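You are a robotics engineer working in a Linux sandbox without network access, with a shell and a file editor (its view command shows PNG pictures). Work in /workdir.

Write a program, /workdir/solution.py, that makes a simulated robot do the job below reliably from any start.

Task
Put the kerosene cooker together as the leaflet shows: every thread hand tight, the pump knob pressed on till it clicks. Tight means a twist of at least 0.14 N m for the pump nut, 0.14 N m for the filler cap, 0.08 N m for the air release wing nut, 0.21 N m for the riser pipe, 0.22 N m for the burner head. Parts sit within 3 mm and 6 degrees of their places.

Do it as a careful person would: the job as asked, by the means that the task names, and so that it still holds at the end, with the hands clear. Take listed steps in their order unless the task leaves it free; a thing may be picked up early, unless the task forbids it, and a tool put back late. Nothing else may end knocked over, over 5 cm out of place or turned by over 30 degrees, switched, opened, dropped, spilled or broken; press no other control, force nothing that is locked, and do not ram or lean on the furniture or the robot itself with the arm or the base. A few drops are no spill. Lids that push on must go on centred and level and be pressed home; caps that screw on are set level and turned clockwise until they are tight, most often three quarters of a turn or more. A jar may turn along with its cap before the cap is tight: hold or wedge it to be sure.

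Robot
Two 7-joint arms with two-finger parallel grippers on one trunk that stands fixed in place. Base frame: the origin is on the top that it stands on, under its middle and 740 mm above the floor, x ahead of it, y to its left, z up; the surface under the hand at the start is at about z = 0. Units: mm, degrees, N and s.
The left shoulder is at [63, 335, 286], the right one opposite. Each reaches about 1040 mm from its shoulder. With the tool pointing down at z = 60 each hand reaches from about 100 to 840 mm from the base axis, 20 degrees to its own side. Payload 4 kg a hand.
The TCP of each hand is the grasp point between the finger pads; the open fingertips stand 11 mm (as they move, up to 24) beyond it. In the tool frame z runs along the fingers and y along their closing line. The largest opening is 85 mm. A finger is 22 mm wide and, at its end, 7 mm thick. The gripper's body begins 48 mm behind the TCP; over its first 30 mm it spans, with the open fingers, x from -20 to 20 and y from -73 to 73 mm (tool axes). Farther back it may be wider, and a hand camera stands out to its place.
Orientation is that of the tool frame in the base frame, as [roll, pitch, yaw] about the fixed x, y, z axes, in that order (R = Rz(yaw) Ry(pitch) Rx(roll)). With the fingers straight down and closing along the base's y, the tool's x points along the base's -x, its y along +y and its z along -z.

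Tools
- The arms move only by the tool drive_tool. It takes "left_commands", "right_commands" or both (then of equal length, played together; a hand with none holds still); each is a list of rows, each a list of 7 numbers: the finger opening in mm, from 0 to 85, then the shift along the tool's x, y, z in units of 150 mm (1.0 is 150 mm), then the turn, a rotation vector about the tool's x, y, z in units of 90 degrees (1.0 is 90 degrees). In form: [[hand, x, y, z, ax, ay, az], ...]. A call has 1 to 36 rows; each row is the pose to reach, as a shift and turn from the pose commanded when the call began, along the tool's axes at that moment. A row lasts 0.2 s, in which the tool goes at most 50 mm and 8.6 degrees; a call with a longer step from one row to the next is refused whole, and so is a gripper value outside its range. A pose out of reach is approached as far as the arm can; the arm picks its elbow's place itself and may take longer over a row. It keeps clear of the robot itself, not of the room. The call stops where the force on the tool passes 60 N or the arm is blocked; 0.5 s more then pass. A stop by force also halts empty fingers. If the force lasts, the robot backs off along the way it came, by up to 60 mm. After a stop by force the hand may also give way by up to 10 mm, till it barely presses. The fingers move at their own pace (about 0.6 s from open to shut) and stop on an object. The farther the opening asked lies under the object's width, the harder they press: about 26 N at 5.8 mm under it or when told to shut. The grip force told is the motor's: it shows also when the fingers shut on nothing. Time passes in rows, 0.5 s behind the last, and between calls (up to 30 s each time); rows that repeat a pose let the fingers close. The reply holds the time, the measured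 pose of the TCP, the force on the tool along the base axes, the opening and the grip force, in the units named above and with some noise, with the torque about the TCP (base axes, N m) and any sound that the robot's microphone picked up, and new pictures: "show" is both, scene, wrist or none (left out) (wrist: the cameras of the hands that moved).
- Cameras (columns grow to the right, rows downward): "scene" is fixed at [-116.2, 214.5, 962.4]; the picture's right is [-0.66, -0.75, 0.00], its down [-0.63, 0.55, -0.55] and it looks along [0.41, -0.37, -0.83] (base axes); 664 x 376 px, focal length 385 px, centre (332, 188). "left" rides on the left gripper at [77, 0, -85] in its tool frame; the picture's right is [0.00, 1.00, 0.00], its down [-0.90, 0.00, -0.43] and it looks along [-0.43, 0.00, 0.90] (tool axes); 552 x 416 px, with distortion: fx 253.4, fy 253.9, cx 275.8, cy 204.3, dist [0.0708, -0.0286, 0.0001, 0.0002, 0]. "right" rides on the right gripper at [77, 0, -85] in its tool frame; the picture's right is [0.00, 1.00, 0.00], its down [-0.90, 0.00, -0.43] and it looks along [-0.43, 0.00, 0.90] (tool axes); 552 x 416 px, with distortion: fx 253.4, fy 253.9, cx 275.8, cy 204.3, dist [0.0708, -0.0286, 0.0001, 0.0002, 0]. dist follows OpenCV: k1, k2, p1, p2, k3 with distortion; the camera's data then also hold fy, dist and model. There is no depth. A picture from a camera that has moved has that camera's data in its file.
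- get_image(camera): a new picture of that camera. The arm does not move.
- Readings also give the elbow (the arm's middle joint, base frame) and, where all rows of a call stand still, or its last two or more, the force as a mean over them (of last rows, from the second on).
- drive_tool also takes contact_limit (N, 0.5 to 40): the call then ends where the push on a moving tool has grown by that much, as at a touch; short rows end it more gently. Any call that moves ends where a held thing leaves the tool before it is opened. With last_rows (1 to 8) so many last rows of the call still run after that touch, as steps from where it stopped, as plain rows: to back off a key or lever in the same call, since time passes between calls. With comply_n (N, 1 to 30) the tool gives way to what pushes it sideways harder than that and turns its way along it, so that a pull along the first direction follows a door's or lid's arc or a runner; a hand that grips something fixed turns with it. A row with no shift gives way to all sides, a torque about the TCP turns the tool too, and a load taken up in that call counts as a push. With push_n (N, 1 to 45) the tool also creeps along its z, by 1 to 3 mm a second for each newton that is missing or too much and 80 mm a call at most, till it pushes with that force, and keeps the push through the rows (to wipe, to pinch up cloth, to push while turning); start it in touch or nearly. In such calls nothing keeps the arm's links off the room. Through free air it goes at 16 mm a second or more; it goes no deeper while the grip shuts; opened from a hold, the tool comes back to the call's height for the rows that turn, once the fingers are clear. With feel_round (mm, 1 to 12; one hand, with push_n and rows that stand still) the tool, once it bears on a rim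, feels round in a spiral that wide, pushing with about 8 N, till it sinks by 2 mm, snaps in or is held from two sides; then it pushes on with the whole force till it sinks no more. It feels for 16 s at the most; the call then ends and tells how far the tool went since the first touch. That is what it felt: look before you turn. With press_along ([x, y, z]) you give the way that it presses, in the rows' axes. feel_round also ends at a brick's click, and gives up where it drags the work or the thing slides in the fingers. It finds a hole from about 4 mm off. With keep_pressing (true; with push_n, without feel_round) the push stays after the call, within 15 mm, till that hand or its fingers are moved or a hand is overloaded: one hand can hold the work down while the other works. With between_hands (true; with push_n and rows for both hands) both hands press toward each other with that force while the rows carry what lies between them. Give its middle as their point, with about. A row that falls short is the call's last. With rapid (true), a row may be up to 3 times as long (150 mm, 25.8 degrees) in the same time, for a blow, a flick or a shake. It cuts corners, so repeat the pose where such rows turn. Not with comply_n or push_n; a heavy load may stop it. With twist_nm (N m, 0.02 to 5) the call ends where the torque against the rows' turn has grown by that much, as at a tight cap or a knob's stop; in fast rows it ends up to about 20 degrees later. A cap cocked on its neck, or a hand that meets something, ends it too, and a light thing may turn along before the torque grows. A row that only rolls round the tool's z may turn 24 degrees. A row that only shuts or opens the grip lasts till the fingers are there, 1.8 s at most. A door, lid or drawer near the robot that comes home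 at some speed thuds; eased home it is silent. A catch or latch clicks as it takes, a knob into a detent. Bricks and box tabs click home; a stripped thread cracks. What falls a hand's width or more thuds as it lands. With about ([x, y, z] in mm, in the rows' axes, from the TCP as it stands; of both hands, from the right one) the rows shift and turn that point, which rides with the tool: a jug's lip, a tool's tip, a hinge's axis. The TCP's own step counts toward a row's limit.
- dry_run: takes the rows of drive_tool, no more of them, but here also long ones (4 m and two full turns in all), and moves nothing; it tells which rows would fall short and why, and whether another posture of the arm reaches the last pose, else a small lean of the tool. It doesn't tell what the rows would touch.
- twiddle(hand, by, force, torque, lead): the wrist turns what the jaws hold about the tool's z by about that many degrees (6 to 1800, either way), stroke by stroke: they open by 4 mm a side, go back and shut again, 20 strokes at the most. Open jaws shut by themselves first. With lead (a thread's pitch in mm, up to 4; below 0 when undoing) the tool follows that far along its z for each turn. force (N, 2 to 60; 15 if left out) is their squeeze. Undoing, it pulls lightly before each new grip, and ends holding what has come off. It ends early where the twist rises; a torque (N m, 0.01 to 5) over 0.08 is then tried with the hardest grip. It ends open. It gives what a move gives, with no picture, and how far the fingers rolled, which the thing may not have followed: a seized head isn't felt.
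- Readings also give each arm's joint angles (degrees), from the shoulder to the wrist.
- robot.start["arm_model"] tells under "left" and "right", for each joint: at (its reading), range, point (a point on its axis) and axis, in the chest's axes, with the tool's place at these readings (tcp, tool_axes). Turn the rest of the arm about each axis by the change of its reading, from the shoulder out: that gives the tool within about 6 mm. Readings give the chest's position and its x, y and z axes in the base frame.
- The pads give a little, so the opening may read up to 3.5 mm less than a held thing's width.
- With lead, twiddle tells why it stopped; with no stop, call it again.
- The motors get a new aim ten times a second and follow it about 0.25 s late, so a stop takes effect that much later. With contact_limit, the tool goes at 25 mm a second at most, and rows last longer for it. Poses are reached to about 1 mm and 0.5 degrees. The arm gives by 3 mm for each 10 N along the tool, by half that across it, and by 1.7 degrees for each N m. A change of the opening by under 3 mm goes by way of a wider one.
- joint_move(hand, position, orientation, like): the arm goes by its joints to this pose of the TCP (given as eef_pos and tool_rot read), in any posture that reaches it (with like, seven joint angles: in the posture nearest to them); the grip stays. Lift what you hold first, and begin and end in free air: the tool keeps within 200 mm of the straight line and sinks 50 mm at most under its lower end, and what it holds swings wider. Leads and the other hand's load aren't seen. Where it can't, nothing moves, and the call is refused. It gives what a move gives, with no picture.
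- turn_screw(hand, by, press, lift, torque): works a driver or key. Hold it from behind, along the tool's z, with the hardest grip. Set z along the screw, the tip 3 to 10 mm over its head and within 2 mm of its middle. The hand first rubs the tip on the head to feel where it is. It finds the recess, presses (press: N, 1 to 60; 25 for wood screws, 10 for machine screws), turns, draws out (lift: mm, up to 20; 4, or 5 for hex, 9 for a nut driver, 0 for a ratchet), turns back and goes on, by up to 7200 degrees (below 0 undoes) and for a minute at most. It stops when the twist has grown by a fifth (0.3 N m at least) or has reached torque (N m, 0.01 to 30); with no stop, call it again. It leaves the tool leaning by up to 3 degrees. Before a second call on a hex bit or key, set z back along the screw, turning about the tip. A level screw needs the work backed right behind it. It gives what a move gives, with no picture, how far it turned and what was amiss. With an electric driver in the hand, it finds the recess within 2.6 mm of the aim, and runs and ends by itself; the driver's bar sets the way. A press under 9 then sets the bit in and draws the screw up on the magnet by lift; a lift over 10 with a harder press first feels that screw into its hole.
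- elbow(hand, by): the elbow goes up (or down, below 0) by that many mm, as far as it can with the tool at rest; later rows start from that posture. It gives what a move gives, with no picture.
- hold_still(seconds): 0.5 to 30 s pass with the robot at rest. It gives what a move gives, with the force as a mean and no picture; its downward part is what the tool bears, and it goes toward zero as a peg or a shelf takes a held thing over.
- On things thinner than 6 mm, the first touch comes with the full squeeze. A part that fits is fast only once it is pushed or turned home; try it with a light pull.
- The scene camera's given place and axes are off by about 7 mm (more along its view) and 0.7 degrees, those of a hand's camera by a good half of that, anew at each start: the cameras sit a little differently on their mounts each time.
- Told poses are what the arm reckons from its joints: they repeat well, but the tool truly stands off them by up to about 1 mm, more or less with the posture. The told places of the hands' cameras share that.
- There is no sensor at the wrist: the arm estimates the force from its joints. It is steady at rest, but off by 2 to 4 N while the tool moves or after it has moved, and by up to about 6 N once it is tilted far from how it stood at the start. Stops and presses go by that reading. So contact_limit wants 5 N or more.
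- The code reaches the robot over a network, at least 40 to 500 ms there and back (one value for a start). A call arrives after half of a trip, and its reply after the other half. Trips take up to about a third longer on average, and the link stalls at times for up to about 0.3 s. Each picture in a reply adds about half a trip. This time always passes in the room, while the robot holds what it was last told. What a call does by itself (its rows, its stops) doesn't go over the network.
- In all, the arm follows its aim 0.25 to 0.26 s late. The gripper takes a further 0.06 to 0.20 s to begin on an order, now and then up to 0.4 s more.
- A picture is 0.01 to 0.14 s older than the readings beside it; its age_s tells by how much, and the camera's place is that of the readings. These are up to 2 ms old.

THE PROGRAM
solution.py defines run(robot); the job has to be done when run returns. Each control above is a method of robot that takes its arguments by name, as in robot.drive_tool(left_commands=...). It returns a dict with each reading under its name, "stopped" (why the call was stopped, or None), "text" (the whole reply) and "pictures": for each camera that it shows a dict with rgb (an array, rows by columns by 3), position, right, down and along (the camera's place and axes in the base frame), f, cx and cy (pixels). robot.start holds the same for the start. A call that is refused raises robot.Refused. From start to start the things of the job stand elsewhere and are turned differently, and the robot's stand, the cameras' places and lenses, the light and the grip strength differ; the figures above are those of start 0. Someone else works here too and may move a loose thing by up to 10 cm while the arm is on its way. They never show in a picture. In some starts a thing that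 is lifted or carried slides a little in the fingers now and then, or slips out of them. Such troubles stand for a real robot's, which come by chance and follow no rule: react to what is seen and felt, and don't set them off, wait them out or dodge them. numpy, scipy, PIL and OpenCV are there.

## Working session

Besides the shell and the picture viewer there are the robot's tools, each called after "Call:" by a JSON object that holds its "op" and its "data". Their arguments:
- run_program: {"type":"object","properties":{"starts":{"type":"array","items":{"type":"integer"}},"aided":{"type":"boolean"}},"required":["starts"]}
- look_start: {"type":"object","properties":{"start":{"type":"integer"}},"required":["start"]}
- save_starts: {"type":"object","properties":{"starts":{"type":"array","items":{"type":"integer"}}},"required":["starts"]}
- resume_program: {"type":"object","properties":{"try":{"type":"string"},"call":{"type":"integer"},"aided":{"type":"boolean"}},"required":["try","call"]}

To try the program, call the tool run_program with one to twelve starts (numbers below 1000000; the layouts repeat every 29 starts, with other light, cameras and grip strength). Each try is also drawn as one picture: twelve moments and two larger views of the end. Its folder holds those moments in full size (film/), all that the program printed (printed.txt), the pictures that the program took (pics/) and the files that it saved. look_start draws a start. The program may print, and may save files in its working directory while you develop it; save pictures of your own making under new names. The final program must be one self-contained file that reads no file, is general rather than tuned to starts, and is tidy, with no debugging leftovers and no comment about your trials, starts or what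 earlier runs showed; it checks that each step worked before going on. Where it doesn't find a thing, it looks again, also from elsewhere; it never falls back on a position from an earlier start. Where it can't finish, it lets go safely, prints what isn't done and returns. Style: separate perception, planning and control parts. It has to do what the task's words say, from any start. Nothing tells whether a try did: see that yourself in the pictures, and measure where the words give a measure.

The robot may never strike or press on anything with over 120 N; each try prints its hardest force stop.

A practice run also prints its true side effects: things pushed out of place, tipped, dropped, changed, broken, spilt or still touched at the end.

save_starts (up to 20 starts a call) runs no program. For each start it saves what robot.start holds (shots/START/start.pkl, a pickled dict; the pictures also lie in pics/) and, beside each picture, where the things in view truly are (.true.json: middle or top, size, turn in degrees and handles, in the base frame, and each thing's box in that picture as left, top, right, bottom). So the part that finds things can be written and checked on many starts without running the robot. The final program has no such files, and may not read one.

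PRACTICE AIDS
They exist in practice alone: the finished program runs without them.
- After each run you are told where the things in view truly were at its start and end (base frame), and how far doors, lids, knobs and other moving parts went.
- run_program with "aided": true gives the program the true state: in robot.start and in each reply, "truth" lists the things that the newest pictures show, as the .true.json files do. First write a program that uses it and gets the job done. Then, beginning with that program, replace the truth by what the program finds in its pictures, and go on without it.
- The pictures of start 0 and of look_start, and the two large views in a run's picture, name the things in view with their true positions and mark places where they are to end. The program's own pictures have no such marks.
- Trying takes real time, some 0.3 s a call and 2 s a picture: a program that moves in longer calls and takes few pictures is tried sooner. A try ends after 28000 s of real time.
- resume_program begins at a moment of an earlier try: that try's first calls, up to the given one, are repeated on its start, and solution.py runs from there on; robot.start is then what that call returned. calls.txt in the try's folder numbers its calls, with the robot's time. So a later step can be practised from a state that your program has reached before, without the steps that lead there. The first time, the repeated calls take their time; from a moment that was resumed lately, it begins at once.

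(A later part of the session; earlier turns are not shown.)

```bash
cd /workdir/src; cat n_job.py; cat ../trace.py
```

```text
# =============================================================================
# Control: putting the cooker together
# =============================================================================

SQUEEZE = 8.0           # how far under a part's width the fingers are told to shut
FIRM_TWIST = 0.3        # N m: more than any thread needs, and less than turns the tank along
PECKS = (0, 1.8, -1.8, 3.6, -3.6)   # where along the pads to try a part that lands on a rim
ATTEMPTS = 10


class Job:
    def __init__(self, robot):
        self.bench = Bench(robot)
        self.planner = Planner(self.bench.room, [arm.linkage for arm in self.bench.arms])
        self.last_used = None

    def carry_out(self, step):
        """Fetch the part for a step and mount it; after a setback, find it again and start over."""
        lost, staged = None, False
        for _ in range(ATTEMPTS):
            try:
                self.put_back()
                thing, lost = self.bench.locate(step.kind) if lost is None else self.recover(step, lost), None
                if not step.needs_force and self.is_seated(thing, step):
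                    return self.bench.count_as_fitted(thing)
                arm, plan = self.take(thing, step, staged)
                if plan.spot is None:
                    return self.mount(arm, step)
                self.set_down(arm, plan.spot)
                staged = True
            except Setback as setback:
                print(f"{step.kind.name}: {setback}")
                lost, staged = lost if setback.spot is None else setback.spot, False
        raise Impasse(f"the {step.kind.name} could not be mounted")

    def recover(self, step, spot):
        """Find a part that was lost at a spot; if that was over its seat, it may have dropped onto it."""
        arm = self.bench.arm_of(self.last_used)
        if max(flat_distance(point, self.seat_of(step)[:3, 3]) for point in (spot, arm.aim[:3, 3])) < 75:
            self.back_off(arm, step.kind.holds[0].width + SEAT_GAP)
            seen = self.look_at_seat(arm, step)
            if seen.quality > LIKELY:
                self.bench.room.add(seen)
                return seen
        return self.bench.search(step.kind, spot)

    def plan(self, thing, step, staged):
        """How to take a part; one that was set down for a better grip shouldn't be set down the same way again."""
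        for most_tilt in [tilt_of(thing.pose) - 45] * staged + [tilt_of(thing.pose) + 10]:
            plan = self.planner.choose(thing, step, self.bench.tank.pose, most_tilt, self.last_used)
            if plan:
                return plan
        self.bench.room.remove(thing)
        raise Setback("there is no way to take it", thing.middle)

    def take(self, thing, step, staged):
        """Close in on a part, looking at it on the way, and lift it; tell the arm and its plan."""
        views = []
        for allowed in (6, 6, 9, 12):
            plan = self.plan(thing, step, staged)
            arm, part, self.last_used = self.bench.arm_of(plan.linkage), plan.part, plan.linkage
            views = [view for view in views[-2:] if view.lens is arm.lens]
            arm.grip(plan.grip.hold.width + PICK_GAP)
            self.bench.travel(arm, self.planner.stand_off(arm.linkage, part @ plan.grip.pose).pose)
            for nearer in (False, True):
                if nearer:
                    arm.glide(part @ plan.grip.pose @ shift(z=-45))
                views.append(self.bench.look(arm))
                thing = self.bench.confirm(thing, views)
                part = turned_like(thing.kind, thing.pose, plan.part)
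                if pose_gap(part, plan.part, thing.kind.radius) > allowed:
                    break
            else:
                self.lift(arm, thing, part, plan.grip)
                return arm, plan
        raise Setback("the pictures of it don't agree")

    def lift(self, arm, thing, part, grip):
        tool, opening = part @ grip.pose, arm.opening
        arrived = not arm.probe(tool, 10, pace=5) or pose_gap(arm.pose, tool, 0) < 2
        if arrived:
            arm.grip(grip.hold.width - SQUEEZE)
        if not arrived or not arm.holds(grip.hold) or arm.width > grip.hold.width + 2.5:
            arm.grip(opening)
            arm.glide(tool @ shift(z=-60))
            raise Setback("the fingers didn't close on it" if arrived else "the hand met something on the way to it")
        held = inverse(arm.pose) @ part
        arm.load = Load(thing.kind, grip, shift(*(held - inverse(grip.pose))[:3, 3] * [1, 0, 1]) @ inverse(grip.pose), part)
        self.bench.room.remove(thing)
        arm.glide((raised(arm.linkage, tool, self.planner.lift_needed(thing.kind, part)) or self.planner.stand_off(arm.linkage, tool)).pose, 20)

    def check_hold(self, arm):
        """Look at the part in a hand, which may have slid; tell the view."""
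        view = arm.look().mask_fingers()
        seen = find_in_hand(view, arm.load.kind, arm.load.held, self.bench.room.things)
        if seen.quality > DOUBTFUL:
            arm.load.held = seen.pose
        return view

    def back_off(self, arm, opening):
        """Let go, and draw the hand back."""
        arm.load = None
        if arm.opening < opening:
            arm.grip(opening)
        if posture(arm.linkage, arm.aim @ shift(z=-45)):
            arm.glide(arm.aim @ shift(z=-45), 15)

    def lower(self, arm, height, give, offsets=(0,)):
        """Lower the held part until it rests within `give` of a height, trying it at some offsets along the pads."""
        start, aside = arm.aim, unit(np.cross(arm.aim[:3, 1], Z))

        def excess():
            return (arm.pose @ arm.load.held)[2, 3] - height

        for offset in offsets:
            if offset:
                arm.glide(shift(z=start[2, 3] - arm.aim[2, 3]) @ arm.aim, 8)
                arm.glide(shift(*offset * aside) @ start)
            if arm.probe(shift(z=-excess() - 6) @ arm.aim, 6) and excess() <= give:
                return True
        return False

    def set_down(self, arm, spot):
        """Stand the held part on the table, or a rod in its hole."""
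        load, in_hole = arm.load, arm.load.kind in RODS and tilt_of(spot) < 30
        self.bench.travel(arm, shift(z=45) @ spot @ inverse(load.held))
        self.check_hold(arm)
        arm.glide(shift(z=38 if in_hole else 8) @ spot @ inverse(load.held))
        self.lower(arm, spot[2, 3], 15, PECKS if in_hole else (0,))
        self.bench.room.add(Thing(load.kind, spot))
        self.back_off(arm, load.grip.hold.width + SEAT_GAP)

    def put_back(self):
        """Return whatever a failed attempt has left in a hand."""
        for arm in self.bench.arms:
            if arm.load:
                self.set_down(arm, arm.load.origin)

    def mount(self, arm, step):
        opening = arm.load.grip.hold.width + SEAT_GAP
        spin, sweep = self.insert(arm, step)
        screwing = step.thread and Screwing(arm, step, spin, sweep)
        if screwing:
            screwing.tighten()
        elif step.needs_force:
            self.click_home(arm)
        self.back_off(arm, opening)
        arm.lift_elbow()
        seen = self.verify(arm, step)
        if screwing and seen.quality > LIKELY and not self.is_seated(seen, step):
            screwing.undo()
        if not screwing and (seen.quality < MISSING or seen.quality > LIKELY and not self.is_seated(seen, step)):
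            raise Setback("it doesn't sit in its place", seen.middle)
        self.bench.count_as_fitted(seen if seen.quality > LIKELY else Thing(step.kind, self.seat_of(step) @ turn(Z, spin)))

    def align(self, arm, step):
        """Bring the held part to just above what it goes onto; tell its turn there and the sweep of a stroke."""
        load, tank = arm.load, self.bench.tank

        def tool(height):
            return tank.pose @ shift(*step.at, step.entry + height) @ turn(Z, spin) @ inverse(load.held)

        for _ in range(4):
            slid = pose_gap(inverse(load.held), load.grip.pose, 30) > 3
            cost, spin, sweep = self.planner.seating(arm.linkage, Grip(load.grip.hold, inverse(load.held), 1) if slid else load.grip, step, tank.pose)
            if cost == math.inf:
                raise Setback("this grip can't seat it")
            self.bench.travel(arm, tool(HOVER))
            for height, lower, allowed in ((HOVER, 7, 6), (7, 2.5, 2.5)):
                view = self.check_hold(arm)
                self.bench.sight_cooker(view, [(load.kind.solids, view.tool @ load.held)])
                if pose_gap(arm.aim, tool(height), 20) > allowed:
                    break
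                arm.glide(tool(lower), 8)
            else:
                return spin, sweep
        raise Setback("it can't be lined up")

    def insert(self, arm, step):
        """Lower the held part until it rests on its seat or thread; tell its turn and the sweep of a stroke."""
        for by_feel in (False, False, True, True):
            spin, sweep = self.align(arm, step)
            start = arm.aim
            if self.lower(arm, step.seat, step.give, (0,) if by_feel else PECKS):
                return spin, sweep
            if by_feel:
                arm.feel_round()
                if self.lower(arm, step.seat, step.give):
                    return spin, sweep
            arm.glide(shift(z=start[2, 3] - arm.aim[2, 3] + 10) @ arm.aim, 8)
        raise Setback("it doesn't go on")

    def click_home(self, arm):
        for force in (18, 30):
            arm.probe(shift(z=-16) @ arm.aim, force)
            if any("snap" in sound for sound in arm.sounds[-4:]):
                return
        arm.glide(shift(z=30) @ arm.aim, 8)
        raise Setback("it doesn't click")

    def seat_of(self, step):
        return self.bench.tank.pose @ step.place

    def is_seated(self, thing, step):
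        return np.linalg.norm((thing.pose - self.seat_of(step))[:3, 3]) < 2.5 and tilt_of(thing.pose) < 5

    def look_at_seat(self, arm, step):
        view = arm.look().mask_fingers()
        self.bench.sight_cooker(view, [(step.kind.solids, self.seat_of(step))])
        return find_on_cooker(view, step.kind, self.seat_of(step), self.bench.room.things)

    def verify(self, arm, step):
        """The part as it sits on the cooker; if the picture leaves doubt, look again from farther up."""
        seen = self.look_at_seat(arm, step)
        if seen.quality < DOUBTFUL or not self.is_seated(seen, step):
            higher = raised(arm.linkage, arm.aim, 45)
            if higher:
                arm.glide(higher.pose)
                seen = max(seen, self.look_at_seat(arm, step), key=lambda thing: thing.quality)
        return seen

    def stand_clear(self):
        """Put down what a hand still holds, and take both hands away from the work."""
        for arm in self.bench.arms:
            try:
                if arm.load:
                    self.set_down(arm, arm.load.origin)
                if self.bench.tank:
                    self.bench.park(arm, beads([self.bench.tank.middle, self.bench.tank.middle + 500 * Z]))
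            except Setback as setback:
                print(f"while standing clear: {setback}")


class Screwing:
    """Turns a part that rests on its thread, stroke by stroke."""

    def __init__(self, arm, step, spin, sweep):
        self.arm, self.step, self.load, self.hold = arm, step, arm.load, arm.load.grip.hold
        self.first, self.last, self.angle, self.turned = spin, spin - sweep, spin, 0.0
        self.frame = shift(*(arm.aim @ arm.load.held)[:3, 3]) @ turn(Z, heading((arm.aim @ arm.load.held)[:3, 0]) - spin)
        self.grip = inverse(arm.load.held)
        self.needed = 360 * step.thread.travel / step.thread.pitch

    def sunk(self, turned):
        return shift(z=-np.clip(turned, 0, self.needed) * self.step.thread.pitch / 360) @ self.frame

    def stroke(self, end, limit=FIRM_TWIST):
        """Turn the part until an angle or a twist is reached, and let go of it; tell whether it resisted."""
        arm, turned = self.arm, self.turned + self.angle - end
        poses = arc(shift(z=-0.5) @ self.sunk(turned), self.grip, self.angle, end, gently=turned > self.needed - 120)
        stopped = arm.drive(poses + poses[-1:], twist_nm=limit)
        if stopped:
            middle = (self.angle + end) / 2
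            end = middle + heading((inverse(self.frame @ turn(Z, middle)) @ arm.aim @ inverse(self.grip))[:3, 0])
        self.turned, self.angle, twist = self.turned + self.angle - end, end, arm.twist
        arm.load = None
        arm.grip(turning_width(self.step.kind, self.hold) + SEAT_GAP)
        return stopped or twist - arm.twist > FIRM_TWIST

    def take_hold(self, start):
        """Turn the open hand back to an angle, or as far as a flat part allows, and close it again."""
        arm, period = self.arm, self.step.kind.period
        if not self.hold.is_round:
            start = self.angle + period * int((start - self.angle) / period + 0.03 * np.sign(start - self.angle))
        self.grip, self.frame[2, 3] = self.load.grip.pose, self.step.seat + self.step.thread.travel
        poses = arc(self.sunk(self.turned), self.grip, self.angle, start)
        stopped = arm.drive(straight_line(arm.aim, poses[0], 10) + poses[1:], self.hold.width - SQUEEZE)
        self.angle, self.load.held = start, inverse(self.grip)
        if stopped or not arm.holds(self.hold):
            raise Setback("the fingers lost it between two strokes", self.frame[:3, 3])
        arm.load = self.load

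    def tighten(self):
        """Go on until the part has twice met resistance at the end of its thread, or the pads have long been slipping on it."""
        at_end = in_a_row = 0
        while self.turned < self.needed + 720:
            slipping = self.hold.is_round and self.turned > self.needed + 90
            end = max(self.last, self.angle - 40) if in_a_row else self.last
            resisted = self.stroke(end, self.step.thread.tight + 0.05 if slipping else FIRM_TWIST)
            at_end += resisted and self.turned > 0.85 * self.needed
            in_a_row = (in_a_row + 1) * resisted
            if 2 in (at_end, in_a_row):
                return None if self.turned > 0.6 * self.needed else self.undo()
            self.take_hold(self.first)
        if self.comes_off():
            raise Setback("the thread didn't catch")

    def comes_off(self):
        """Pull lightly at the part; if it stays, let go of it."""
        arm, start = self.arm, self.arm.aim
        if not arm.probe(shift(z=self.step.entry + 10 - (start @ self.load.held)[2, 3]) @ start, 7):
            return True
        arm.load = None
        arm.drive([start], self.hold.width + SEAT_GAP)
        return False

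    def undo(self):
        """Unscrew a part that has jammed, and lift it off."""
        self.turned = min(self.turned, self.needed)
        for _ in range(2 + int((self.turned + 100) / (self.first - self.last))):
            self.take_hold(self.last)
            self.stroke(self.first, 2 * FIRM_TWIST)
        self.take_hold(self.angle)
        if self.comes_off():
            raise Setback("it jammed on the thread")
        raise Impasse(f"the {self.step.kind.name} neither goes home nor comes off")


def run(robot):
    job, steps = Job(robot), list(STEPS)
    try:
        job.bench.survey()
        while steps:
            job.carry_out(steps[0])
            print(f"{steps.pop(0).kind.name}: done")
    except (Setback, Impasse) as trouble:
        print(f"Stopped: {trouble}. Not done: {', '.join(step.kind.name for step in steps)}.")
    job.stand_clear()


# ---- dev tracing (not part of the final program) ----
import pickle as _pk, time as _time, traceback as _tb, io as _io, os as _os, resource as _res
_G = globals(); _LOG = open('log.txt', 'w'); _S = dict(t=0.0, calls=0, truth=None, kind=None, views=0); _REC = open('rec.pkl', 'wb')
np.set_printoptions(precision=1, suppress=True, linewidth=220)
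def _log(*a): print('%6.1f #%d' % (_S['t'], _S['calls']), *a, file=_LOG, flush=True)
class _P(_pk.Pickler):
    def persistent_id(s, o):
        if isinstance(o, Kind): return ('kind', o.name)
        if isinstance(o, type) and _G.get(o.__name__) is o and o.__module__ == __name__: return ('class', o.__name__)
        if isinstance(o, View) and hasattr(o, 'no'): return ('view', o.no, o.lens.mount.tolist(), None if o.lens.table is None else o.lens.table.tolist())
        if o is _S.get('robot'): return ('robot',)
def _rec(*o): _P(_REC).dump(o); _REC.flush()
def _th(t): return 'None' if t is None else f'{t.kind.name[-9:]} q{t.quality:.2f} n{t.edges} {t.middle} t{tilt_of(t.pose):.1f}'
def _true(name=None):
    return [(t['centre'], t['tilt']) + ((t['yaw'],) if 'tank' in t['name'] else ()) for t in _S['truth'] or [] if t['name'] == (name or _S['kind'])] if _S['truth'] else ''
def _wrap(owner, name, after=None, before=None):
    f = owner[name] if isinstance(owner, dict) else getattr(owner, name)
    def g(*a, **k):
        if before: before(*a, **k)
        t0 = _time.process_time(); r = f(*a, **k); _S['cpu'] = _time.process_time() - t0
        if after: after(r, *a, **k)
        return r
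    owner.__setitem__(name, g) if isinstance(owner, dict) else setattr(owner, name, g)
def _noted(r, arm, reply):
    _S['t'] = reply['time_s']
    if reply.get('truth'): _S['truth'] = reply['truth']
    if reply.get('heard'): _log('HEARD', reply['heard'])
    if reply.get('stopped') and 'as much as was asked' not in reply['stopped'] and 'torque grew' not in reply['stopped']: _log('STOPPED', arm.side, reply['stopped'][:140], arm.pose[:3, 3], reply[arm.side + '_ft_force'])
    if arm.fell_short and _S.get('control') != 'elbow': _log('SHORT', [v for k, v in reply.items() if 'out of reach' in k], arm.joints)
    arm.force = reply[arm.side + '_ft_force']; _S['tw'] = _S.get('tw', [0])[-3:] + [arm.twist]
_wrap(Arm, 'note', _noted)
class _Abort(BaseException): pass
def _count(arm, control, **k):
    if _S['t'] > _CFG.get('time', 2200) or _os.path.exists('/workdir/STOP') or _S.get('setbacks', 0) > _CFG.get('setbacks', 12): raise _Abort()
    _S['calls'] += 1; _S['control'] = control
_wrap(Arm, 'call', before=_count)
def _looked(v, arm):
    v.no = _S['views']; _S['views'] += 1; p = arm.reply['pictures'][arm.side]
    _rec('view', v.no, arm.side, {**p, 'rgb': cv2.imencode('.png', np.asarray(p['rgb']))[1].tobytes()}, v.tool, v.width, arm.reply.get('truth'), _S['t'])
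_wrap(Arm, 'look', _looked)
_init = Setback.__init__
def _sb(s, m, spot=None): _init(s, m, spot); _S['setbacks'] = _S.get('setbacks', 0) + (not any(f.name == 'view_from' for f in _tb.extract_stack())); _log('SETBACK', m, spot, '<'.join(f.name for f in _tb.extract_stack()[-2::-1] if f.name != 'g').split('<carry_out')[0][:50])
Setback.__init__ = _sb
_wrap(Arm, 'follow', lambda r, arm, route: _log('  went', arm.side, arm.aim[:3, 3], len(route.postures), 'tres', route.trespass, arm.joints.round()))
_wrap(Arm, 'probe', lambda r, arm, pose, force, **k: _log('  probe', force, r, 'left %.1f' % pose_gap(arm.pose, pose, 0), 'part', (arm.pose @ arm.load.held)[:3, 3] if arm.load else '', arm.force))
_wrap(Arm, 'feel_round', lambda r, arm: _log('  felt', arm.pose[:3, 3], arm.reply['text'][-200:].replace('\n', ' ') if 0 else {k: v for k, v in arm.reply.items() if not k.startswith(('left_', 'right_', 'chest', 'text', 'pictures', 'truth', 'time'))}))
def _recorded(name, show):
    def after(r, *a, **k): _log(' ', name, 'v%d' % (_S['views'] - 1), show(r, *a), '%.1fs' % _S['cpu'])
    _wrap(_G, name, after, lambda *a, **k: _rec('call', name, a, k))
_recorded('find_again', lambda r, views, thing, *a: f'{_th(r)} moved {r.middle - thing.middle if r else 0} {_true()}')
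_recorded('find_in_hand', lambda r, view, kind, held, *a: f'q{r.quality:.2f} n{r.edges} d{(r.pose - held)[:3, 3]} r{rotation_vector(r.pose @ inverse(held))} at {carry(view.tool @ r.pose, kind.middle)} {_true()}')
_recorded('find_cooker', lambda r, view, tank, *a: f'q{r.quality:.2f} n{r.edges} d{(r.pose - tank)[:3, 3]} at {r.pose[:3, 3]} {heading(r.pose[:3, 0]):.1f} {_true("cooker tank")}')
_recorded('find_on_cooker', lambda r, view, kind, seat, *a: f'{_th(r)} d{(r.pose - seat)[:3, 3]} {_true()}')
_wrap(_G, 'find_large', lambda r, *a: _log('  large', _th(r), '%.1fs' % _S['cpu']))
_wrap(_G, 'find_lying_rod', lambda r, *a: _log('  lying', _th(r), '%.1fs' % _S['cpu']))
_wrap(_G, 'find_rods', lambda r, *a: _log('  rods', [_th(t) for t in r]))
_wrap(_G, 'find_small', lambda r, *a: _log('  small %.1fs' % _S['cpu'], *('\n      ' + _th(t) for t in r)))
_wrap(Planner, 'choose', lambda p, pl, *a: _log('  plan', p and ('LR'[pl.linkages.index(p.linkage)], round(p.cost, 1), 'lean %.0f' % tilt_of(p.grip.pose @ turn(X, 180)), None if p.spot is None else (p.spot[:3, 3], round(tilt_of(p.spot)))), '%.1fs' % _S['cpu']))
_wrap(Job, 'lift', lambda r, job, arm, *a: _log('  lifted', arm.width, arm.squeeze, arm.load.held[:3, 3]))
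_wrap(Screwing, 'stroke', lambda r, s, *a: _log('  stroke %.0f/%.0f' % (s.turned, s.needed), 'RESISTED' if r else '', 'twist %.2f' % (_S['tw'][-2] - _S['tw'][-1]), s.arm.pose[:3, 3], s.arm.joints[[2, 6]]))
_wrap(Bench, 'search', before=lambda b, kind, spot=None: _log('SEARCH', kind.name, spot))
def _step(job, step):
    _S['kind'] = step.kind.name; _log('==', step.kind.name, 'cpu %.0f' % _time.process_time(), 'mem %d' % (_res.getrusage(_res.RUSAGE_SELF).ru_maxrss // 1024), _time.strftime('%H:%M:%S'))
    b = _io.BytesIO(); keep = [(a.reply, a.sounds) for a in job.bench.arms]
    for a in job.bench.arms: a.reply = None
    _P(b).dump(job); _rec('state', STEPS.index(step), _S['calls'], b.getvalue())
    for a, (r, s) in zip(job.bench.arms, keep): a.reply = r
_wrap(Job, 'carry_out', before=_step)
import json as _js
_ALL = _js.load(open('/workdir/devcfg.json')); _CFG = {**_ALL.get('all', {}), **_ALL.get(_os.getcwd().split('start')[-1], {})}
ATTEMPTS = _CFG.get('attempts', ATTEMPTS)
def _yaw(arm):
    arm.drive([arm.aim], show='wrist'); return [(t['name'][-5:], t['yaw'], t['foot_top_z']) for t in _S['truth'] or [] if t['name'] in (_S['kind'], 'cooker tank', 'riser pipe')]
def _measure(r, s):
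    if not _CFG.get('measure') or not s.hold.is_round or abs(s.grip[2, 2]) < 0.999: return
    arm = s.arm; s.take_hold(s.first); arm.load = None; arm.grip(s.hold.width + 7); _log('  MEASURE', _yaw(arm), heading(arm.pose[:3, 0]))
    for tq in (s.step.thread.tight, s.step.thread.tight + 0.1):
        rep = arm.call('twiddle', hand=arm.side, by=20, torque=tq, lead=1.5); arm.aim, arm.opening = arm.pose, arm.width
        _log('  MEASURE', tq, rep['stopped'], rep.get('fingers rolled'), rep.get('strokes'), 'hd %.0f' % heading(arm.pose[:3, 0]), arm.width, _yaw(arm))
_wrap(Screwing, 'tighten', _measure)
class _U(_pk.Unpickler):
    def persistent_load(s, p):
        return {'kind': lambda: next(k for k in _G.values() if isinstance(k, Kind) and k.name == p[1]), 'class': lambda: _G[p[1]], 'robot': lambda: _S['robot'], 'view': lambda: _view(*p[1:])}[p[0]]()
    def find_class(s, m, n): return _G[n] if n in _G and isinstance(_G[n], type) and _G[n].__module__ == __name__ else super().find_class(m, n)
def _view(no, mount, table):
    _, _, side, p, tool, width, *_ = _S['old'][no]; lens = Lens(np.array(mount)); lens.table = None if table is None else np.float32(table)
    v = View({**p, 'rgb': cv2.imdecode(np.frombuffer(p['rgb'], np.uint8), 1)}, lens, tool, width).mask_fingers(); v.no = no; return v
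def _resumed(robot, folder, index):
    f = open(f'/workdir/runs/{folder}/rec.pkl', 'rb'); _S['old'] = {}
    while True:
        r = _U(f).load()
        if r[0] == 'view': _S['old'][r[1]] = r; _rec(*r); _S['views'] = r[1] + 1
        if r[0] == 'state' and r[1] == index: break
    job = _U(_io.BytesIO(r[3])).load(); _S['calls'] = r[2]; del _S['old']
    for a in job.bench.arms: a.note(robot.start)
    return job
def _dev(robot):
    if 'resume' in _CFG: job = _resumed(robot, _CFG['resume'], _CFG['steps'][0])
    else: job = Job(robot); job.bench.survey()
    for k in _CFG['steps']:
        try: job.carry_out(STEPS[k]); _log('DONE', STEPS[k].kind.name)
        except Impasse as e: _log('IMPASSE', e)
    job.stand_clear()
_run = run
def run(robot):
    _S['robot'] = robot; _log('pid', _os.getpid(), _os.getcwd(), _time.strftime('%H:%M:%S'))
    try: (_dev if 'steps' in _CFG else _run)(robot)
    except _Abort: _log('ABORT'); print('watchdog')
    except BaseException: _log(_tb.format_exc()); raise
    finally: _log('END cpu %.0f' % _time.process_time(), _time.strftime('%H:%M:%S'))
```

```bash
cd /workdir; for s in 0 9 25 3; do echo "=== $s"; awk '/== pan support/{f=1} f' runs/019_start$s/log.txt | cut -c1-230 | head -42; done
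```

```text
=== 0
1517.7 #635 == pan support cpu 186 mem 366 20:01:41
1517.7 #635   plan ('R', np.float64(0.7), 'lean 0', None) 0.3s
1525.3 #638   went right [395.3 206.3 152.1] 2 tres 0.0 [58. 52. -1. 54.  1. 74. 40.]
1526.1 #639   find_again v127 n support q0.59 n783 [403.2 150.2  10.8] t0.0 moved [ 0.2 -0.7 -0.2] [([403.0, 151.0, 11.0], 0)] 0.1s
1528.4 #641   find_again v128 n support q0.58 n1521 [403.3 149.9  10.9] t0.0 moved [ 0.2 -0.3  0. ] [([403.0, 151.0, 11.0], 0)] 0.2s
1531.4 #642   probe 10 False left 0.8 part  [-0.9, 1.2, 0.5]
1534.0 #644   lifted 3.8 23.1 [-56.1  -0.   32.8]
1541.0 #646   went right [333.  -83.3 286.9] 2 tres 0.0 [ 44.  10.   2. 100.  -0.  71.  30.]
1541.8 #647   find_in_hand v129 q0.21 n633 d[ 0.   0.1 -0. ] r[-0. -0. -0.] at [ 315.3 -136.4  265.3] [([317.0, -131.0, 242.0], 24)] 1.2s
1541.8 #647   find_cooker v129 q0.58 n491 d[ 0.1 -0.7 -0. ] at [ 315.7 -137.2    0. ] -108.7 [([316.0, -137.0, 57.0], 0, -108.0)] 0.6s
1545.7 #649   find_in_hand v130 q0.20 n633 d[0.1 0.1 0. ] r[-0.  0.  0.] at [ 316.  -137.9  247.2] [([318.0, -132.0, 222.0], 26)] 1.0s
1545.7 #649   find_cooker v130 q0.58 n482 d[ 0.1 -0.1  0. ] at [ 315.8 -137.3    0. ] -108.3 [([316.0, -137.0, 57.0], 0, -108.0)] 0.5s
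1550.1 #651   probe 6 True left 12.9 part [ 315.9 -135.9  223.2] [-0.7, 1.8, -1.4]
1553.7 #654   probe 6 True left 16.5 part [ 315.  -137.8  226.3] [1.6, 4.0, -2.2]
1556.8 #657   probe 6 True left 16.2 part [ 316.7 -135.4  227.1] [0.7, 0.1, -2.1]
1559.9 #660   probe 6 True left 19.0 part [ 315.1 -139.5  229.1] [-0.3, 3.1, -2.0]
1563.0 #663   probe 6 True left 17.8 part [ 317.4 -133.5  228.4] [-0.7, 0.0, -2.7]
1566.2 #666   went right [333.3 -84.1 286.8] 2 tres 0.0 [ 42.  10.   0. 100.  -0.  71.  30.]
1567.0 #667   find_in_hand v131 q0.20 n633 d[0.1 0.1 0. ] r[0. 0. 0.] at [ 316.2 -136.4  265. ] [([318.0, -130.0, 239.0], 26)] 1.2s
1567.0 #667   find_cooker v131 q0.58 n485 d[ 0.1  0.1 -0. ] at [ 315.8 -137.2    0. ] -108.7 [([316.0, -137.0, 57.0], 0, -108.0)] 0.6s
1571.0 #669   find_in_hand v132 q0.19 n633 d[ 0.1  0.1 -0.1] r[-0.  0. -0.] at [ 315.6 -137.3  246.7] [([318.0, -131.0, 221.0], 26)] 1.2s
1571.0 #669   find_cooker v132 q0.56 n460 d[ 0.1 -0.1 -0. ] at [ 315.9 -137.3    0. ] -108.3 [([316.0, -137.0, 57.0], 0, -108.0)] 0.4s
1575.4 #671   probe 6 True left 14.4 part [ 316.4 -136.7  225.1] [1.6, 0.9, -2.0]
1578.5 #674   probe 6 True left 18.3 part [ 315.3 -138.4  228.7] [2.1, 1.6, -1.8]
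1582.1 #677   probe 6 True left 15.2 part [ 316.3 -136.3  225.3] [0.2, -1.5, -0.7]
1585.2 #680   probe 6 True left 20.6 part [ 315.  -139.9  230.1] [1.0, 2.1, -2.0]
1588.3 #683   probe 6 True left 18.3 part [ 317.1 -134.8  228.8] [-1.0, 0.5, -1.5]
1591.4 #686   went right [333.5 -84.1 286.8] 2 tres 0.0 [41. 10. -1. 99.  0. 71. 29.]
1592.2 #687   find_in_hand v133 q0.19 n633 d[0.  0.1 0. ] r[-0.  0.  0.] at [ 315.7 -137.2  266. ] [([318.0, -131.0, 238.0], 26)] 1.2s
1592.2 #687   find_cooker v133 q0.57 n510 d[-0.   0.3 -0. ] at [ 315.9 -137.1    0. ] -108.7 [([316.0, -137.0, 57.0], 0, -108.0)] 0.6s
1596.0 #689   find_in_hand v134 q0.20 n633 d[ 0.   0.1 -0. ] r[-0.  0.  0.] at [ 316.7 -137.5  246.5] [([319.0, -131.0, 219.0], 26)] 1.0s
1596.0 #689   find_cooker v134 q0.57 n465 d[ 0.1 -0.3  0. ] at [ 316.  -137.4    0. ] -108.5 [([316.0, -137.0, 57.0], 0, -108.0)] 0.6s
1600.5 #691   probe 6 True left 14.4 part [ 316.  -136.5  224.4] [0.4, 1.4, -1.1]
1617.7 #692   felt [335.7 -82.2 255.3] {'stopped': None, "right joints allow a turn about the tool's z of": [270.0, -210.0], 'the right tool went since the first touch': [1.8, 1.0, -1.8]}
1618.9 #693   probe 6 True left 14.9 part [ 316.4 -136.3  224.8] [-2.2, 1.7, 0.6]
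1622.3 #696   went right [333.8 -84.2 286.8] 2 tres 0.0 [39. 10. -4. 99.  1. 71. 29.]
1623.1 #697   find_in_hand v135 q0.19 n633 d[ 0.1  0.1 -0. ] r[-0.  0.  0.] at [ 315.9 -137.4  265. ] [([318.0, -130.0, 238.0], 27)] 1.2s
1623.1 #697   find_cooker v135 q0.56 n512 d[-0.6  0.9 -0. ] at [ 315.4 -136.4    0. ] -108.7 [([315.0, -136.0, 57.0], 0, -109.0)] 0.6s
1627.0 #699   find_in_hand v136 q0.19 n633 d[ 0.1 -0.  -0. ] r[0. 0. 0.] at [ 315.9 -135.8  246.6] [([318.0, -129.0, 219.0], 27)] 1.2s
1627.0 #699   find_cooker v136 q0.58 n448 d[-0.  -0.2  0. ] at [ 315.3 -136.6    0. ] -108.6 [([315.0, -136.0, 57.0], 0, -109.0)] 0.6s
1631.6 #701   probe 6 True left 14.6 part [ 315.3 -135.8  224.6] [-1.0, 2.6, -1.7]
1648.0 #702 STOPPED right stopped in row 2 (right hand): it sank and bears again, or is held from two sides; the commanded pose is now the measured one [333.6 -82.6 255.6] [-2.7, 0.0, -0.1]
=== 9
1811.9 #635 == pan support cpu 199 mem 407 20:06:47
1811.9 #635   plan ('L', np.float64(1.0), 'lean 0', None) 0.2s
1828.2 #638   went left [288.2 155.9 152.1] 2 tres 0.0 [ 38.  11.   1. 128.  -0.  41. -45.]
1829.3 #639   find_again v125 n support q0.64 n938 [343.3 163.6  11.1] t0.0 moved [-0.2 -0.7  0.1] [([344.0, 164.0, 11.0], 0)] 0.1s
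1832.6 #641   find_again v126 n support q0.63 n2070 [343.8 163.9  12.1] t0.0 moved [0.4 0.3 1. ] [([344.0, 164.0, 11.0], 0)] 0.2s
1836.0 #642   probe 10 False left 0.8 part  [1.5, 0.4, 1.4]
1839.0 #644   lifted 4.0 21.3 [55.4 -0.  31.6]
1847.3 #646   went left [ 422.3 -142.2  285.6] 2 tres 0.0 [52. 41. -2. 49.  2. 89. 38.]
1848.5 #647   find_in_hand v127 q0.09 n1145 d[-0.1 -0.1  0. ] r[-0. -0.  0.] at [ 421.5 -197.1  272.4] [([424.0, -130.0, 216.0], 90)] 2.1s
1848.5 #647   find_cooker v127 q0.50 n845 d[ 0.2  0.4 -0. ] at [ 420.3 -197.2   -0. ] -92.5 [([420.0, -197.0, 57.0], 0, -92.0)] 0.7s
1852.8 #648   went left [ 422.8 -141.8  285.6] 1 tres 0.0 [52. 41. -2. 50.  2. 88. 39.]
1853.9 #649   find_in_hand v128 q0.12 n1225 d[-0.1  0.  -0. ] r[-0.  0. -0.] at [ 419.  -199.2  269.3] [([426.0, -130.0, 213.0], 90)] 2.2s
1853.9 #649   find_cooker v128 q0.50 n855 d[-0.3 -0.1  0. ] at [ 420.  -197.2    0. ] -92.5 [([420.0, -197.0, 57.0], 0, -92.0)] 0.7s
1859.8 #651   find_in_hand v129 q0.10 n1215 d[-0.1 -0.   0. ] r[ 0.  0. -0.] at [ 418.8 -198.2  245.1] [([435.0, -126.0, 190.0], 90)] 2.2s
1859.8 #651   find_cooker v129 q0.36 n848 d[ 1.9  2.  -0. ] at [ 421.9 -195.2    0. ] -92.2 [([421.0, -197.0, 57.0], 0, -93.0)] 17.9s
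1882.5 #652 STOPPED left stopped (left hand): the held thing left the tool; the commanded pose is now the measured one [372.5 -79.7 320.4] [-2.1, 2.2, 0.3]
1882.5 #652 SETBACK it slipped out of the fingers [ 421.6 -142.9  265.4] call<swing<follow<travel<align<insert<mount
1882.5 #652 SEARCH pan support [ 421.6 -142.9  265.4]
1886.2 #653   went left [349.8 252.3 335. ] 1 tres 0.0 [ 19.  -1.   4. 103.   0.  79.   0.]
1894.9 #654   went right [342.4 -75.8 315. ] 1 tres 0.0 [ 42.  10.   0.  94.  -0.  76. 150.]
1902.9 #657   went right [ 316.1 -194.   315. ] 1 tres 0.0 [ 36.  -2.   8. 107.   0.  75.  80.]
1904.1 #658   large n support q0.26 n1131 [ 289.7 -100.6   11. ] t0.0 1.0s
1908.2 #659   went left [465.7 438.6 335. ] 1 tres 0.0 [-15.  15.   1.  84.  -0.  81.   0.]
1912.9 #660   went right [322.8  59.5 315. ] 1 tres 0.0 [ 56.  22.   0.  77.   0.  81. 150.]
1919.2 #662   went right [554.5 -67.2 315. ] 1 tres 0.0 [28. 36. -1. 55.  0. 89. 80.]
1920.4 #663   large n support q0.22 n2115 [303.2 -90.   11. ] t0.0 1.4s
1927.2 #664   went right [ 395.5 -151.7  315. ] 1 tres 0.0 [30. 10.  2. 94. -0. 76.  1.]
1933.9 #666   went right [ 395.5 -151.7  315. ] 1 tres 0.0 [28. 10.  0. 94.  0. 76. 80.]
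1948.2 #668   went right [ 395.5 -151.7  315. ] 1 tres 0.0 [  28.   10.    0.   94.    0.   76. -150.]
1965.9 #670   went right [ 475.  -109.4  315. ] 1 tres 0.0 [ 25.  22.  -4.  77.   2.  81. 149.]
1967.1 #671   large n support q0.21 n2767 [301.8 -89.3  11. ] t0.0 1.8s
1972.9 #672   went right [ 554.5 -593.   315. ] 1 tres 0.0 [-29.  36.  -2.  55.   1.  89. 150.]
1988.2 #675   went right [ 90.3 -41.7 315. ] 2 tres 0.0 [ 68.  -1. -16. 106.  -0.  75. -79.]
2003.7 #678   went right [ 222.2 -570.5  315. ] 2 tres 0.0 [-44.  -2.  12. 107.   0.  75. 150.]
2008.7 #680   went right [ 603.4 -465.6  315. ] 1 tres 0.0 [-15.  36.  -3.  55.   2.  90. 149.]
2012.8 #682   went left [357.  626.9 335. ] 1 tres 0.0 [-44.  15.   2.  84.  -0.  82.   1.]
2030.2 #684   went right [251.5 196.1 315. ] 2 tres 0.0 [  71.   36.    2.   55.   -1.   89. -149.]
2040.7 #687   went right [  90.3 -618.5  315. ] 2 tres 0.0 [-68.  -2.  16. 107.   0.  75. -80.]
2050.0 #690   went right [373.1 134.2 315. ] 2 tres 0.0 [  56.   36.    0.   55.   -0.   89. -150.]
2056.4 #692   went right [ 475.  -550.8  315. ] 1 tres 0.0 [-26.  22.   3.  77.  -1.  81. -79.]
2057.5 #693 SETBACK the right arm has no free way None travel<view_from<explore<search<recover
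2057.5 #693 SETBACK the right arm has no free way None travel<view_from<explore<search<recover
=== 25
1909.7 #693 == pan support cpu 220 mem 361 20:08:10
1909.7 #693   plan ('R', np.float64(0.6), 'lean 0', None) 0.3s
1916.0 #696   went right [ 352.5 -164.8  152.1] 2 tres 0.0 [ 29.  17.  -1. 120.   0.  44. -12.]
1916.8 #697   find_again v167 n support q0.61 n952 [ 405.2 -148.6   10.9] t0.0 moved [-0.6 -0.9 -0.1] [([406.0, -148.0, 11.0], 0)] 0.1s
1919.2 #699   find_again v168 n support q0.56 n2035 [ 405.6 -148.5   11.7] t0.0 moved [0.4 0.2 0.8] [([406.0, -148.0, 11.0], 0)] 0.2s
1922.2 #700   probe 10 False left 0.7 part  [-1.0, -0.5, -1.4]
1924.7 #702   lifted 4.0 22.0 [55.9 -0.  31.7]
1930.2 #704   went right [ 300.8 -429.   285.6] 2 tres 0.0 [-19.  -5.   4. 115.  -1.  69.  12.]
1931.0 #705   find_in_hand v169 q0.09 n1224 d[ 0.1 -0.1 -0. ] r[ 0.  0. -0.] at [ 357.1 -437.3  266.3] [([342.0, -425.0, 222.0], 47)] 2.0s
1931.0 #705   find_cooker v169 q0.44 n857 d[ 0.8 -3.8  0. ] at [ 356.  -445.3   -0. ] 76.2 [([357.0, -443.0, 59.0], 2, 76.0)] 1.6s
1936.7 #707   went right [ 301.8 -432.   285.7] 2 tres 0.0 [-19.  -5.   3. 115.   2.  69.   6.]
1937.5 #708   find_in_hand v170 q0.11 n1132 d[ 0.3 -0.1 -0.1] r[ 0.1 -0.  -0. ] at [ 355.4 -450.9  265.1] [([343.0, -449.0, 224.0], 43)] 2.1s
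1937.5 #708   find_cooker v170 q0.46 n876 d[0.8 2.1 0. ] at [ 356.8 -443.2    0. ] 76.0 [([357.0, -442.0, 57.0], 0, 76.0)] 0.7s
1942.6 #710   went right [ 302.6 -429.7  285.7] 2 tres 0.0 [-18.  -5.   4. 115.   0.  69.   8.]
1943.4 #711   find_in_hand v171 q0.19 n1138 d[-1.5  0.2  8.2] r[-0.1 -8.6  0. ] at [ 356.8 -442.4  256.3] [([347.0, -440.0, 226.0], 40)] 2.2s
1943.4 #711   find_cooker v171 q0.50 n875 d[-0.1  0.5 -0. ] at [ 356.8 -442.8   -0. ] 75.9 [([357.0, -442.0, 57.0], 0, 76.0)] 0.8s
1948.6 #713   find_in_hand v172 q0.20 n1134 d[ 0.2 -0.2  5.8] r[-0.  -8.5  0. ] at [ 358.3 -442.8  241.3] [([349.0, -440.0, 212.0], 36)] 1.3s
1948.6 #713   find_cooker v172 q0.44 n873 d[ 0.1  0.2 -0. ] at [ 356.9 -442.6   -0. ] 76.0 [([357.0, -442.0, 57.0], 0, 76.0)] 0.4s
1954.1 #715   probe 6 True left 4.2 part [ 356.7 -442.3  214.3] [-0.5, 0.3, -3.5]
1957.7 #718   find_cooker v173 q0.48 n815 d[-0.  -0.4  0. ] at [ 356.9 -443.    -0. ] 76.0 [([357.0, -442.0, 57.0], 0, 76.0)] 0.7s
1957.7 #718   find_on_cooker v173 n support q0.15 n1133 [ 357.1 -442.4  227.5] t0.8 d[0.3 0.5 0.5] [([350.0, -441.0, 186.0], 40)] 0.4s
1960.6 #720   find_cooker v174 q0.53 n744 d[-0.7  0.3  0. ] at [ 356.2 -442.7   -0. ] 76.1 [([357.0, -442.0, 57.0], 0, 76.0)] 0.7s
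1960.6 #720   find_on_cooker v174 n support q0.16 n1002 [ 356.3 -442.6  227.9] t1.5 d[-0.2  0.1  0.9] [([350.0, -441.0, 186.0], 40)] 0.3s
1965.4 #721   went right [ 272.1 -117.8  335. ] 1 tres 0.0 [ 23.  -0. -22. 102.   0.  79.   0.]
1965.4 #721 END cpu 235 20:10:29
=== 3
1873.4 #756 == pan support cpu 218 mem 385 20:08:50
1873.4 #756   plan ('R', np.float64(0.6), 'lean 0', None) 0.3s
1880.7 #759   went right [427.4  36.2 152.1] 2 tres 0.0 [43. 36. -2. 85.  1. 59. 33.]
1881.5 #760   find_again v158 n support q0.63 n842 [417.3 -18.5  11. ] t0.0 moved [0.3 0.3 0. ] [([417.0, -20.0, 11.0], 0)] 0.1s
1884.0 #762   find_again v159 n support q0.61 n1644 [417.1 -18.5  11.4] t0.0 moved [-0.2  0.   0.3] [([417.0, -20.0, 11.0], 0)] 0.1s
1886.6 #763   probe 10 False left 1.0 part  [-0.3, 1.7, 0.1]
1891.0 #765   lifted 4.0 25.9 [-56.1  -0.   32.3]
1894.0 #766   went right [ 163.4 -101.8  286.4] 1 tres 0.0 [ 63.  -6.  -2. 116.  -0.  70.   8.]
1894.8 #767   find_in_hand v160 q0.56 n661 d[1.9 0.  7.9] r[-0.1  9.5 -0. ] at [ 147.  -155.4  256.7] [([147.0, -155.0, 256.0], 9)] 1.2s
1894.8 #767   find_cooker v160 q0.64 n547 d[-0.   0.1 -0.1] at [ 146.8 -155.2    0. ] -17.7 [([146.0, -156.0, 57.0], 0, -17.0)] 0.6s
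1898.9 #769   went right [165.1 -98.  284.8] 2 tres 0.0 [ 63.   2.  -4. 110.   1.  78.   5.]
1899.7 #770   find_in_hand v161 q0.54 n665 d[-0.  -0.1  0.2] r[-0.   0.1 -0. ] at [ 146.7 -155.2  265. ] [([147.0, -155.0, 264.0], 1)] 1.0s
1899.7 #770   find_cooker v161 q0.59 n596 d[-0.2  0.2  0. ] at [ 146.5 -155.     0. ] -17.7 [([146.0, -156.0, 57.0], 0, -17.0)] 0.6s
1903.4 #772   find_in_hand v162 q0.54 n664 d[0.  0.  0.1] r[ 0.   0.1 -0. ] at [ 146.8 -154.9  247. ] [([147.0, -155.0, 246.0], 0)] 1.0s
1903.4 #772   find_cooker v162 q0.61 n593 d[ 0.1 -0.   0. ] at [ 146.6 -155.1    0. ] -17.4 [([146.0, -156.0, 57.0], 0, -17.0)] 0.6s
1908.6 #774   probe 6 True left 7.0 part [ 145.7 -155.2  217.5] [-0.6, 2.7, -3.1]
1911.8 #777   find_cooker v163 q0.62 n683 d[ 0.1  0.2 -0. ] at [ 146.7 -154.8    0. ] -17.5 [([146.0, -156.0, 57.0], 0, -17.0)] 0.7s
1911.8 #777   find_on_cooker v163 n support q0.61 n791 [ 146.2 -155.1  227.2] t0.5 d[-0.6 -0.2  0.2] [([146.0, -156.0, 227.0], 0)] 0.3s
1919.4 #779   went right [ 357.3 -627.   335. ] 2 tres 0.0 [-43.  15.   3.  84.  -1.  81.   1.]
1919.4 #779 END cpu 227 20:10:14
```

```bash
cd /workdir; cat rp.py ed.py; cat r4.py r5.py r1.py
```

```text
# replay loader for runs/*/rec.pkl
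exec(open('pre.py').read())
class _U(pickle.Unpickler):
    def persistent_load(s,p):
        return {'kind':lambda:next(k for k in globals().values() if isinstance(k,Kind) and k.name==p[1]),'class':lambda:globals()[p[1]],'robot':lambda:None,'view':lambda:s.rec.view(*p[1:])}[p[0]]()
    def find_class(s,m,n): return globals()[n] if n in globals() and isinstance(globals()[n],type) and globals()[n].__module__==__name__ else super().find_class(m,n)
class Rec:
    """.calls: list of (name, last view no, offset); .get(i) -> args"""
    def __init__(s,run):
        s.f=open(f'runs/{run}/rec.pkl','rb'); s.raw={}; s.calls=[]; s.states={}; s.lazy=True; last=-1
        while True:
            at=s.f.tell()
            try: r=s._load(s.f)
            except (EOFError,pickle.UnpicklingError): break
            if r[0]=='view': s.raw[r[1]]=r; last=r[1]
            elif r[0]=='call': s.calls.append((r[1],last,at))
            elif r[0]=='state': s.states[r[1]]=r
        s.lazy=False
    def _load(s,f): u=_U(f); u.rec=s; return u.load()
    def view(s,no,mount=None,table=None):
        if s.lazy: s.__dict__.setdefault('lens',{})[no]=(mount,table); return None
        _,_,side,p,tool,width,truth,t=s.raw[no]
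        if mount is None: mount,table=s.lens[max([k for k in s.lens if s.raw[k][2]==side],key=lambda k:-abs(k-no))]
        lens=Lens(np.array(mount)); lens.table=None if table is None else np.float32(table)
        v=View({**p,'rgb':cv2.imdecode(np.frombuffer(p['rgb'],np.uint8),1)},lens,tool,width).mask_fingers(); v.no=no; v.truth=truth; v.side=side; v.t=t; return v
    def args(s,name,no):
        at=next(a for n,l,a in s.calls if n==name and l==no); s.f.seek(at); return s._load(s.f)[2]
    def nos(s,name): return [l for n,l,a in s.calls if n==name]
    def job(s,k):
        import io; return s._load(io.BytesIO(s.states[k][3]))
def true_near(v,kind,p):
    c=[t for t in v.truth or [] if t['name']==kind.name]
    return min(c,key=lambda t:np.linalg.norm(np.array(t['centre'])-p),default=None)
def grid(ims,n):
    h=max(i.shape[0] for i in ims); w=max(i.shape[1] for i in ims); ims=[np.pad(i,((0,h-i.shape[0]),(0,w-i.shape[1]),(0,0))) for i in ims]
    ims+=[np.zeros_like(ims[0])]*(-len(ims)%n); return np.vstack([np.hstack(ims[k:k+n]) for k in range(0,len(ims),n)])
def sub(path, old, new, count=1):
    path='/workdir/src/'+path+'.py'; s=open(path).read()
    assert old in s, (path, old)
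    open(path,'w').write(s.replace(old,new,count))
def between(path, a, b, new):
    path='/workdir/src/'+path+'.py'; s=open(path).read()
    i=s.index(a); j=s.index(b,i) if b else len(s)
    open(path,'w').write(s[:i]+new+s[j:])
exec(open('rp.py').read())
def explain(b,arm,goal):
    L=arm.linkage; start=Posture(arm.joints,arm.aim); others=b.partner(arm).outline; width=arm.opening
    moving=np.concatenate([hand_points(width),arm.cargo]); cruise=CRUISE+max(0,moving[:,2].max()-60)
    def tr(j):
        line,tool=skeleton(L,j); hand=carry(tool,hand_points(width)); pts=np.concatenate([carry(tool,moving),line[30:-12]-50*Z])
        return [b.room.gaps(pts,30).min(),cdist(hand, line[:22]).min() - 58, cdist(hand, MAST).min() - 45, cdist(line[12:], MAST).min() - 90, cdist(hand, others).min() - 62, cdist(line, others).min() - 132,b.room.trespass(pts)]
    print('gap own handmast armmast handother armother tres'); print('start',start.joints.round(),start.pose[:3,3],np.round(tr(start.joints))); print('goal',goal.joints.round(),goal.pose[:3,3],np.round(tr(goal.joints)))
    for out in waypoints(L,start,cruise):
        for back in waypoints(L,goal,cruise):
            r=[start,*out,*back[::-1],goal]
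            print(len(out),len(back),[(b_.pose[:3,3].round().tolist(),np.array([tr(j) for j in np.linspace(a.joints,b_.joints,14)]).min(0)[:6].round().astype(int).tolist()) for a,b_ in itertools.pairwise(r)])
R=Rec('019_start16'); job=R.job(9); b=job.bench; th=b.likeliest_loose(INNER_CAP); print(th.middle,tilt_of(th.pose),th.quality,b.tank.middle)
plan=job.plan(th,STEPS[9],False); arm=b.arm_of(plan.linkage); arm.opening=42.; print([a.joints for a in b.arms])
explain(b,arm,job.planner.stand_off(arm.linkage,plan.part@plan.grip.pose))
exec(open('r4.py').read().split("R=Rec")[0])
for k in (0,9,21):
    R=Rec(f'019_start{k}')
    print(k,[(s,max((a.joints[2] for a in R.job(s).bench.arms),key=abs)) for s in (3,4,5,7,9)])
R=Rec('019_start3'); job=R.job(7); b=job.bench; th=b.likeliest_loose(DISH)
plan=job.plan(th,STEPS[7],False); arm=b.arm_of(plan.linkage); arm.opening=44.; print([a.joints for a in b.arms])
tool=plan.part@plan.grip.pose; top=raised(arm.linkage,tool,job.planner.lift_needed(DISH,plan.part)); arm.aim,arm.joints=top.pose,top.joints
arm.load=Load(DISH,plan.grip,inverse(plan.grip.pose),plan.part); b.room.remove(th)
cost,spin,sweep=job.planner.seating(arm.linkage,plan.grip,STEPS[7],b.tank.pose)
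explain(b,arm,posture(arm.linkage,b.tank.pose@shift(0,0,152+25)@turn(Z,spin)@plan.grip.pose))
# near views: every recorded find_again, against the truth
exec(open('rp.py').read())
only=sys.argv[1].split(',') if len(sys.argv)>1 else None
rows={}
for run in sorted(glob.glob('runs/01[89]_start*')):
    R=Rec(run[5:]); seen=set()
    for no in R.nos('find_again'):
        views,thing,sc=R.args('find_again',no)
        if only and not any(o in thing.kind.name for o in only): continue
        t=true_near(views[-1],thing.kind,thing.middle)
        key=(thing.kind.name,tuple((views[-1].tool[:3,3]/6).round()),round(tilt_of(thing.pose)/10))
        if key in seen: continue
        seen.add(key)
        r=find_again(views,thing,sc)
        if t is None or r is None: print(run[5:],no,'none'); continue
        d0=np.linalg.norm(thing.middle-t['centre']); d=np.linalg.norm(r.middle-t['centre']); dt=abs(tilt_of(r.pose)-t['tilt'])
        rows.setdefault(thing.kind.name,[]).append((d0<25,r.quality,d,dt))
        if only or (d0<25)!=(r.quality>0.4) or d0<25 and (d>2.5 or dt>8): print(run[5:],no,len(views),thing.kind.name[:9],'REAL' if d0<25 else 'mirage','prior q%.2f d%.0f t%.0f'%(thing.quality,d0,tilt_of(thing.pose)),'-> q%.2f n%d d%.1f t%.0f/%d'%(r.quality,r.edges,d,tilt_of(r.pose),t['tilt']),flush=True)
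for k,v in rows.items():
    v=np.array(v); g=v[v[:,0]>0]; print(k,len(g),'q',np.percentile(g[:,1],[0,10,50]),'d',np.percentile(g[:,2],[50,90,100]),'mirage q',np.sort(v[v[:,0]==0,1]))
```

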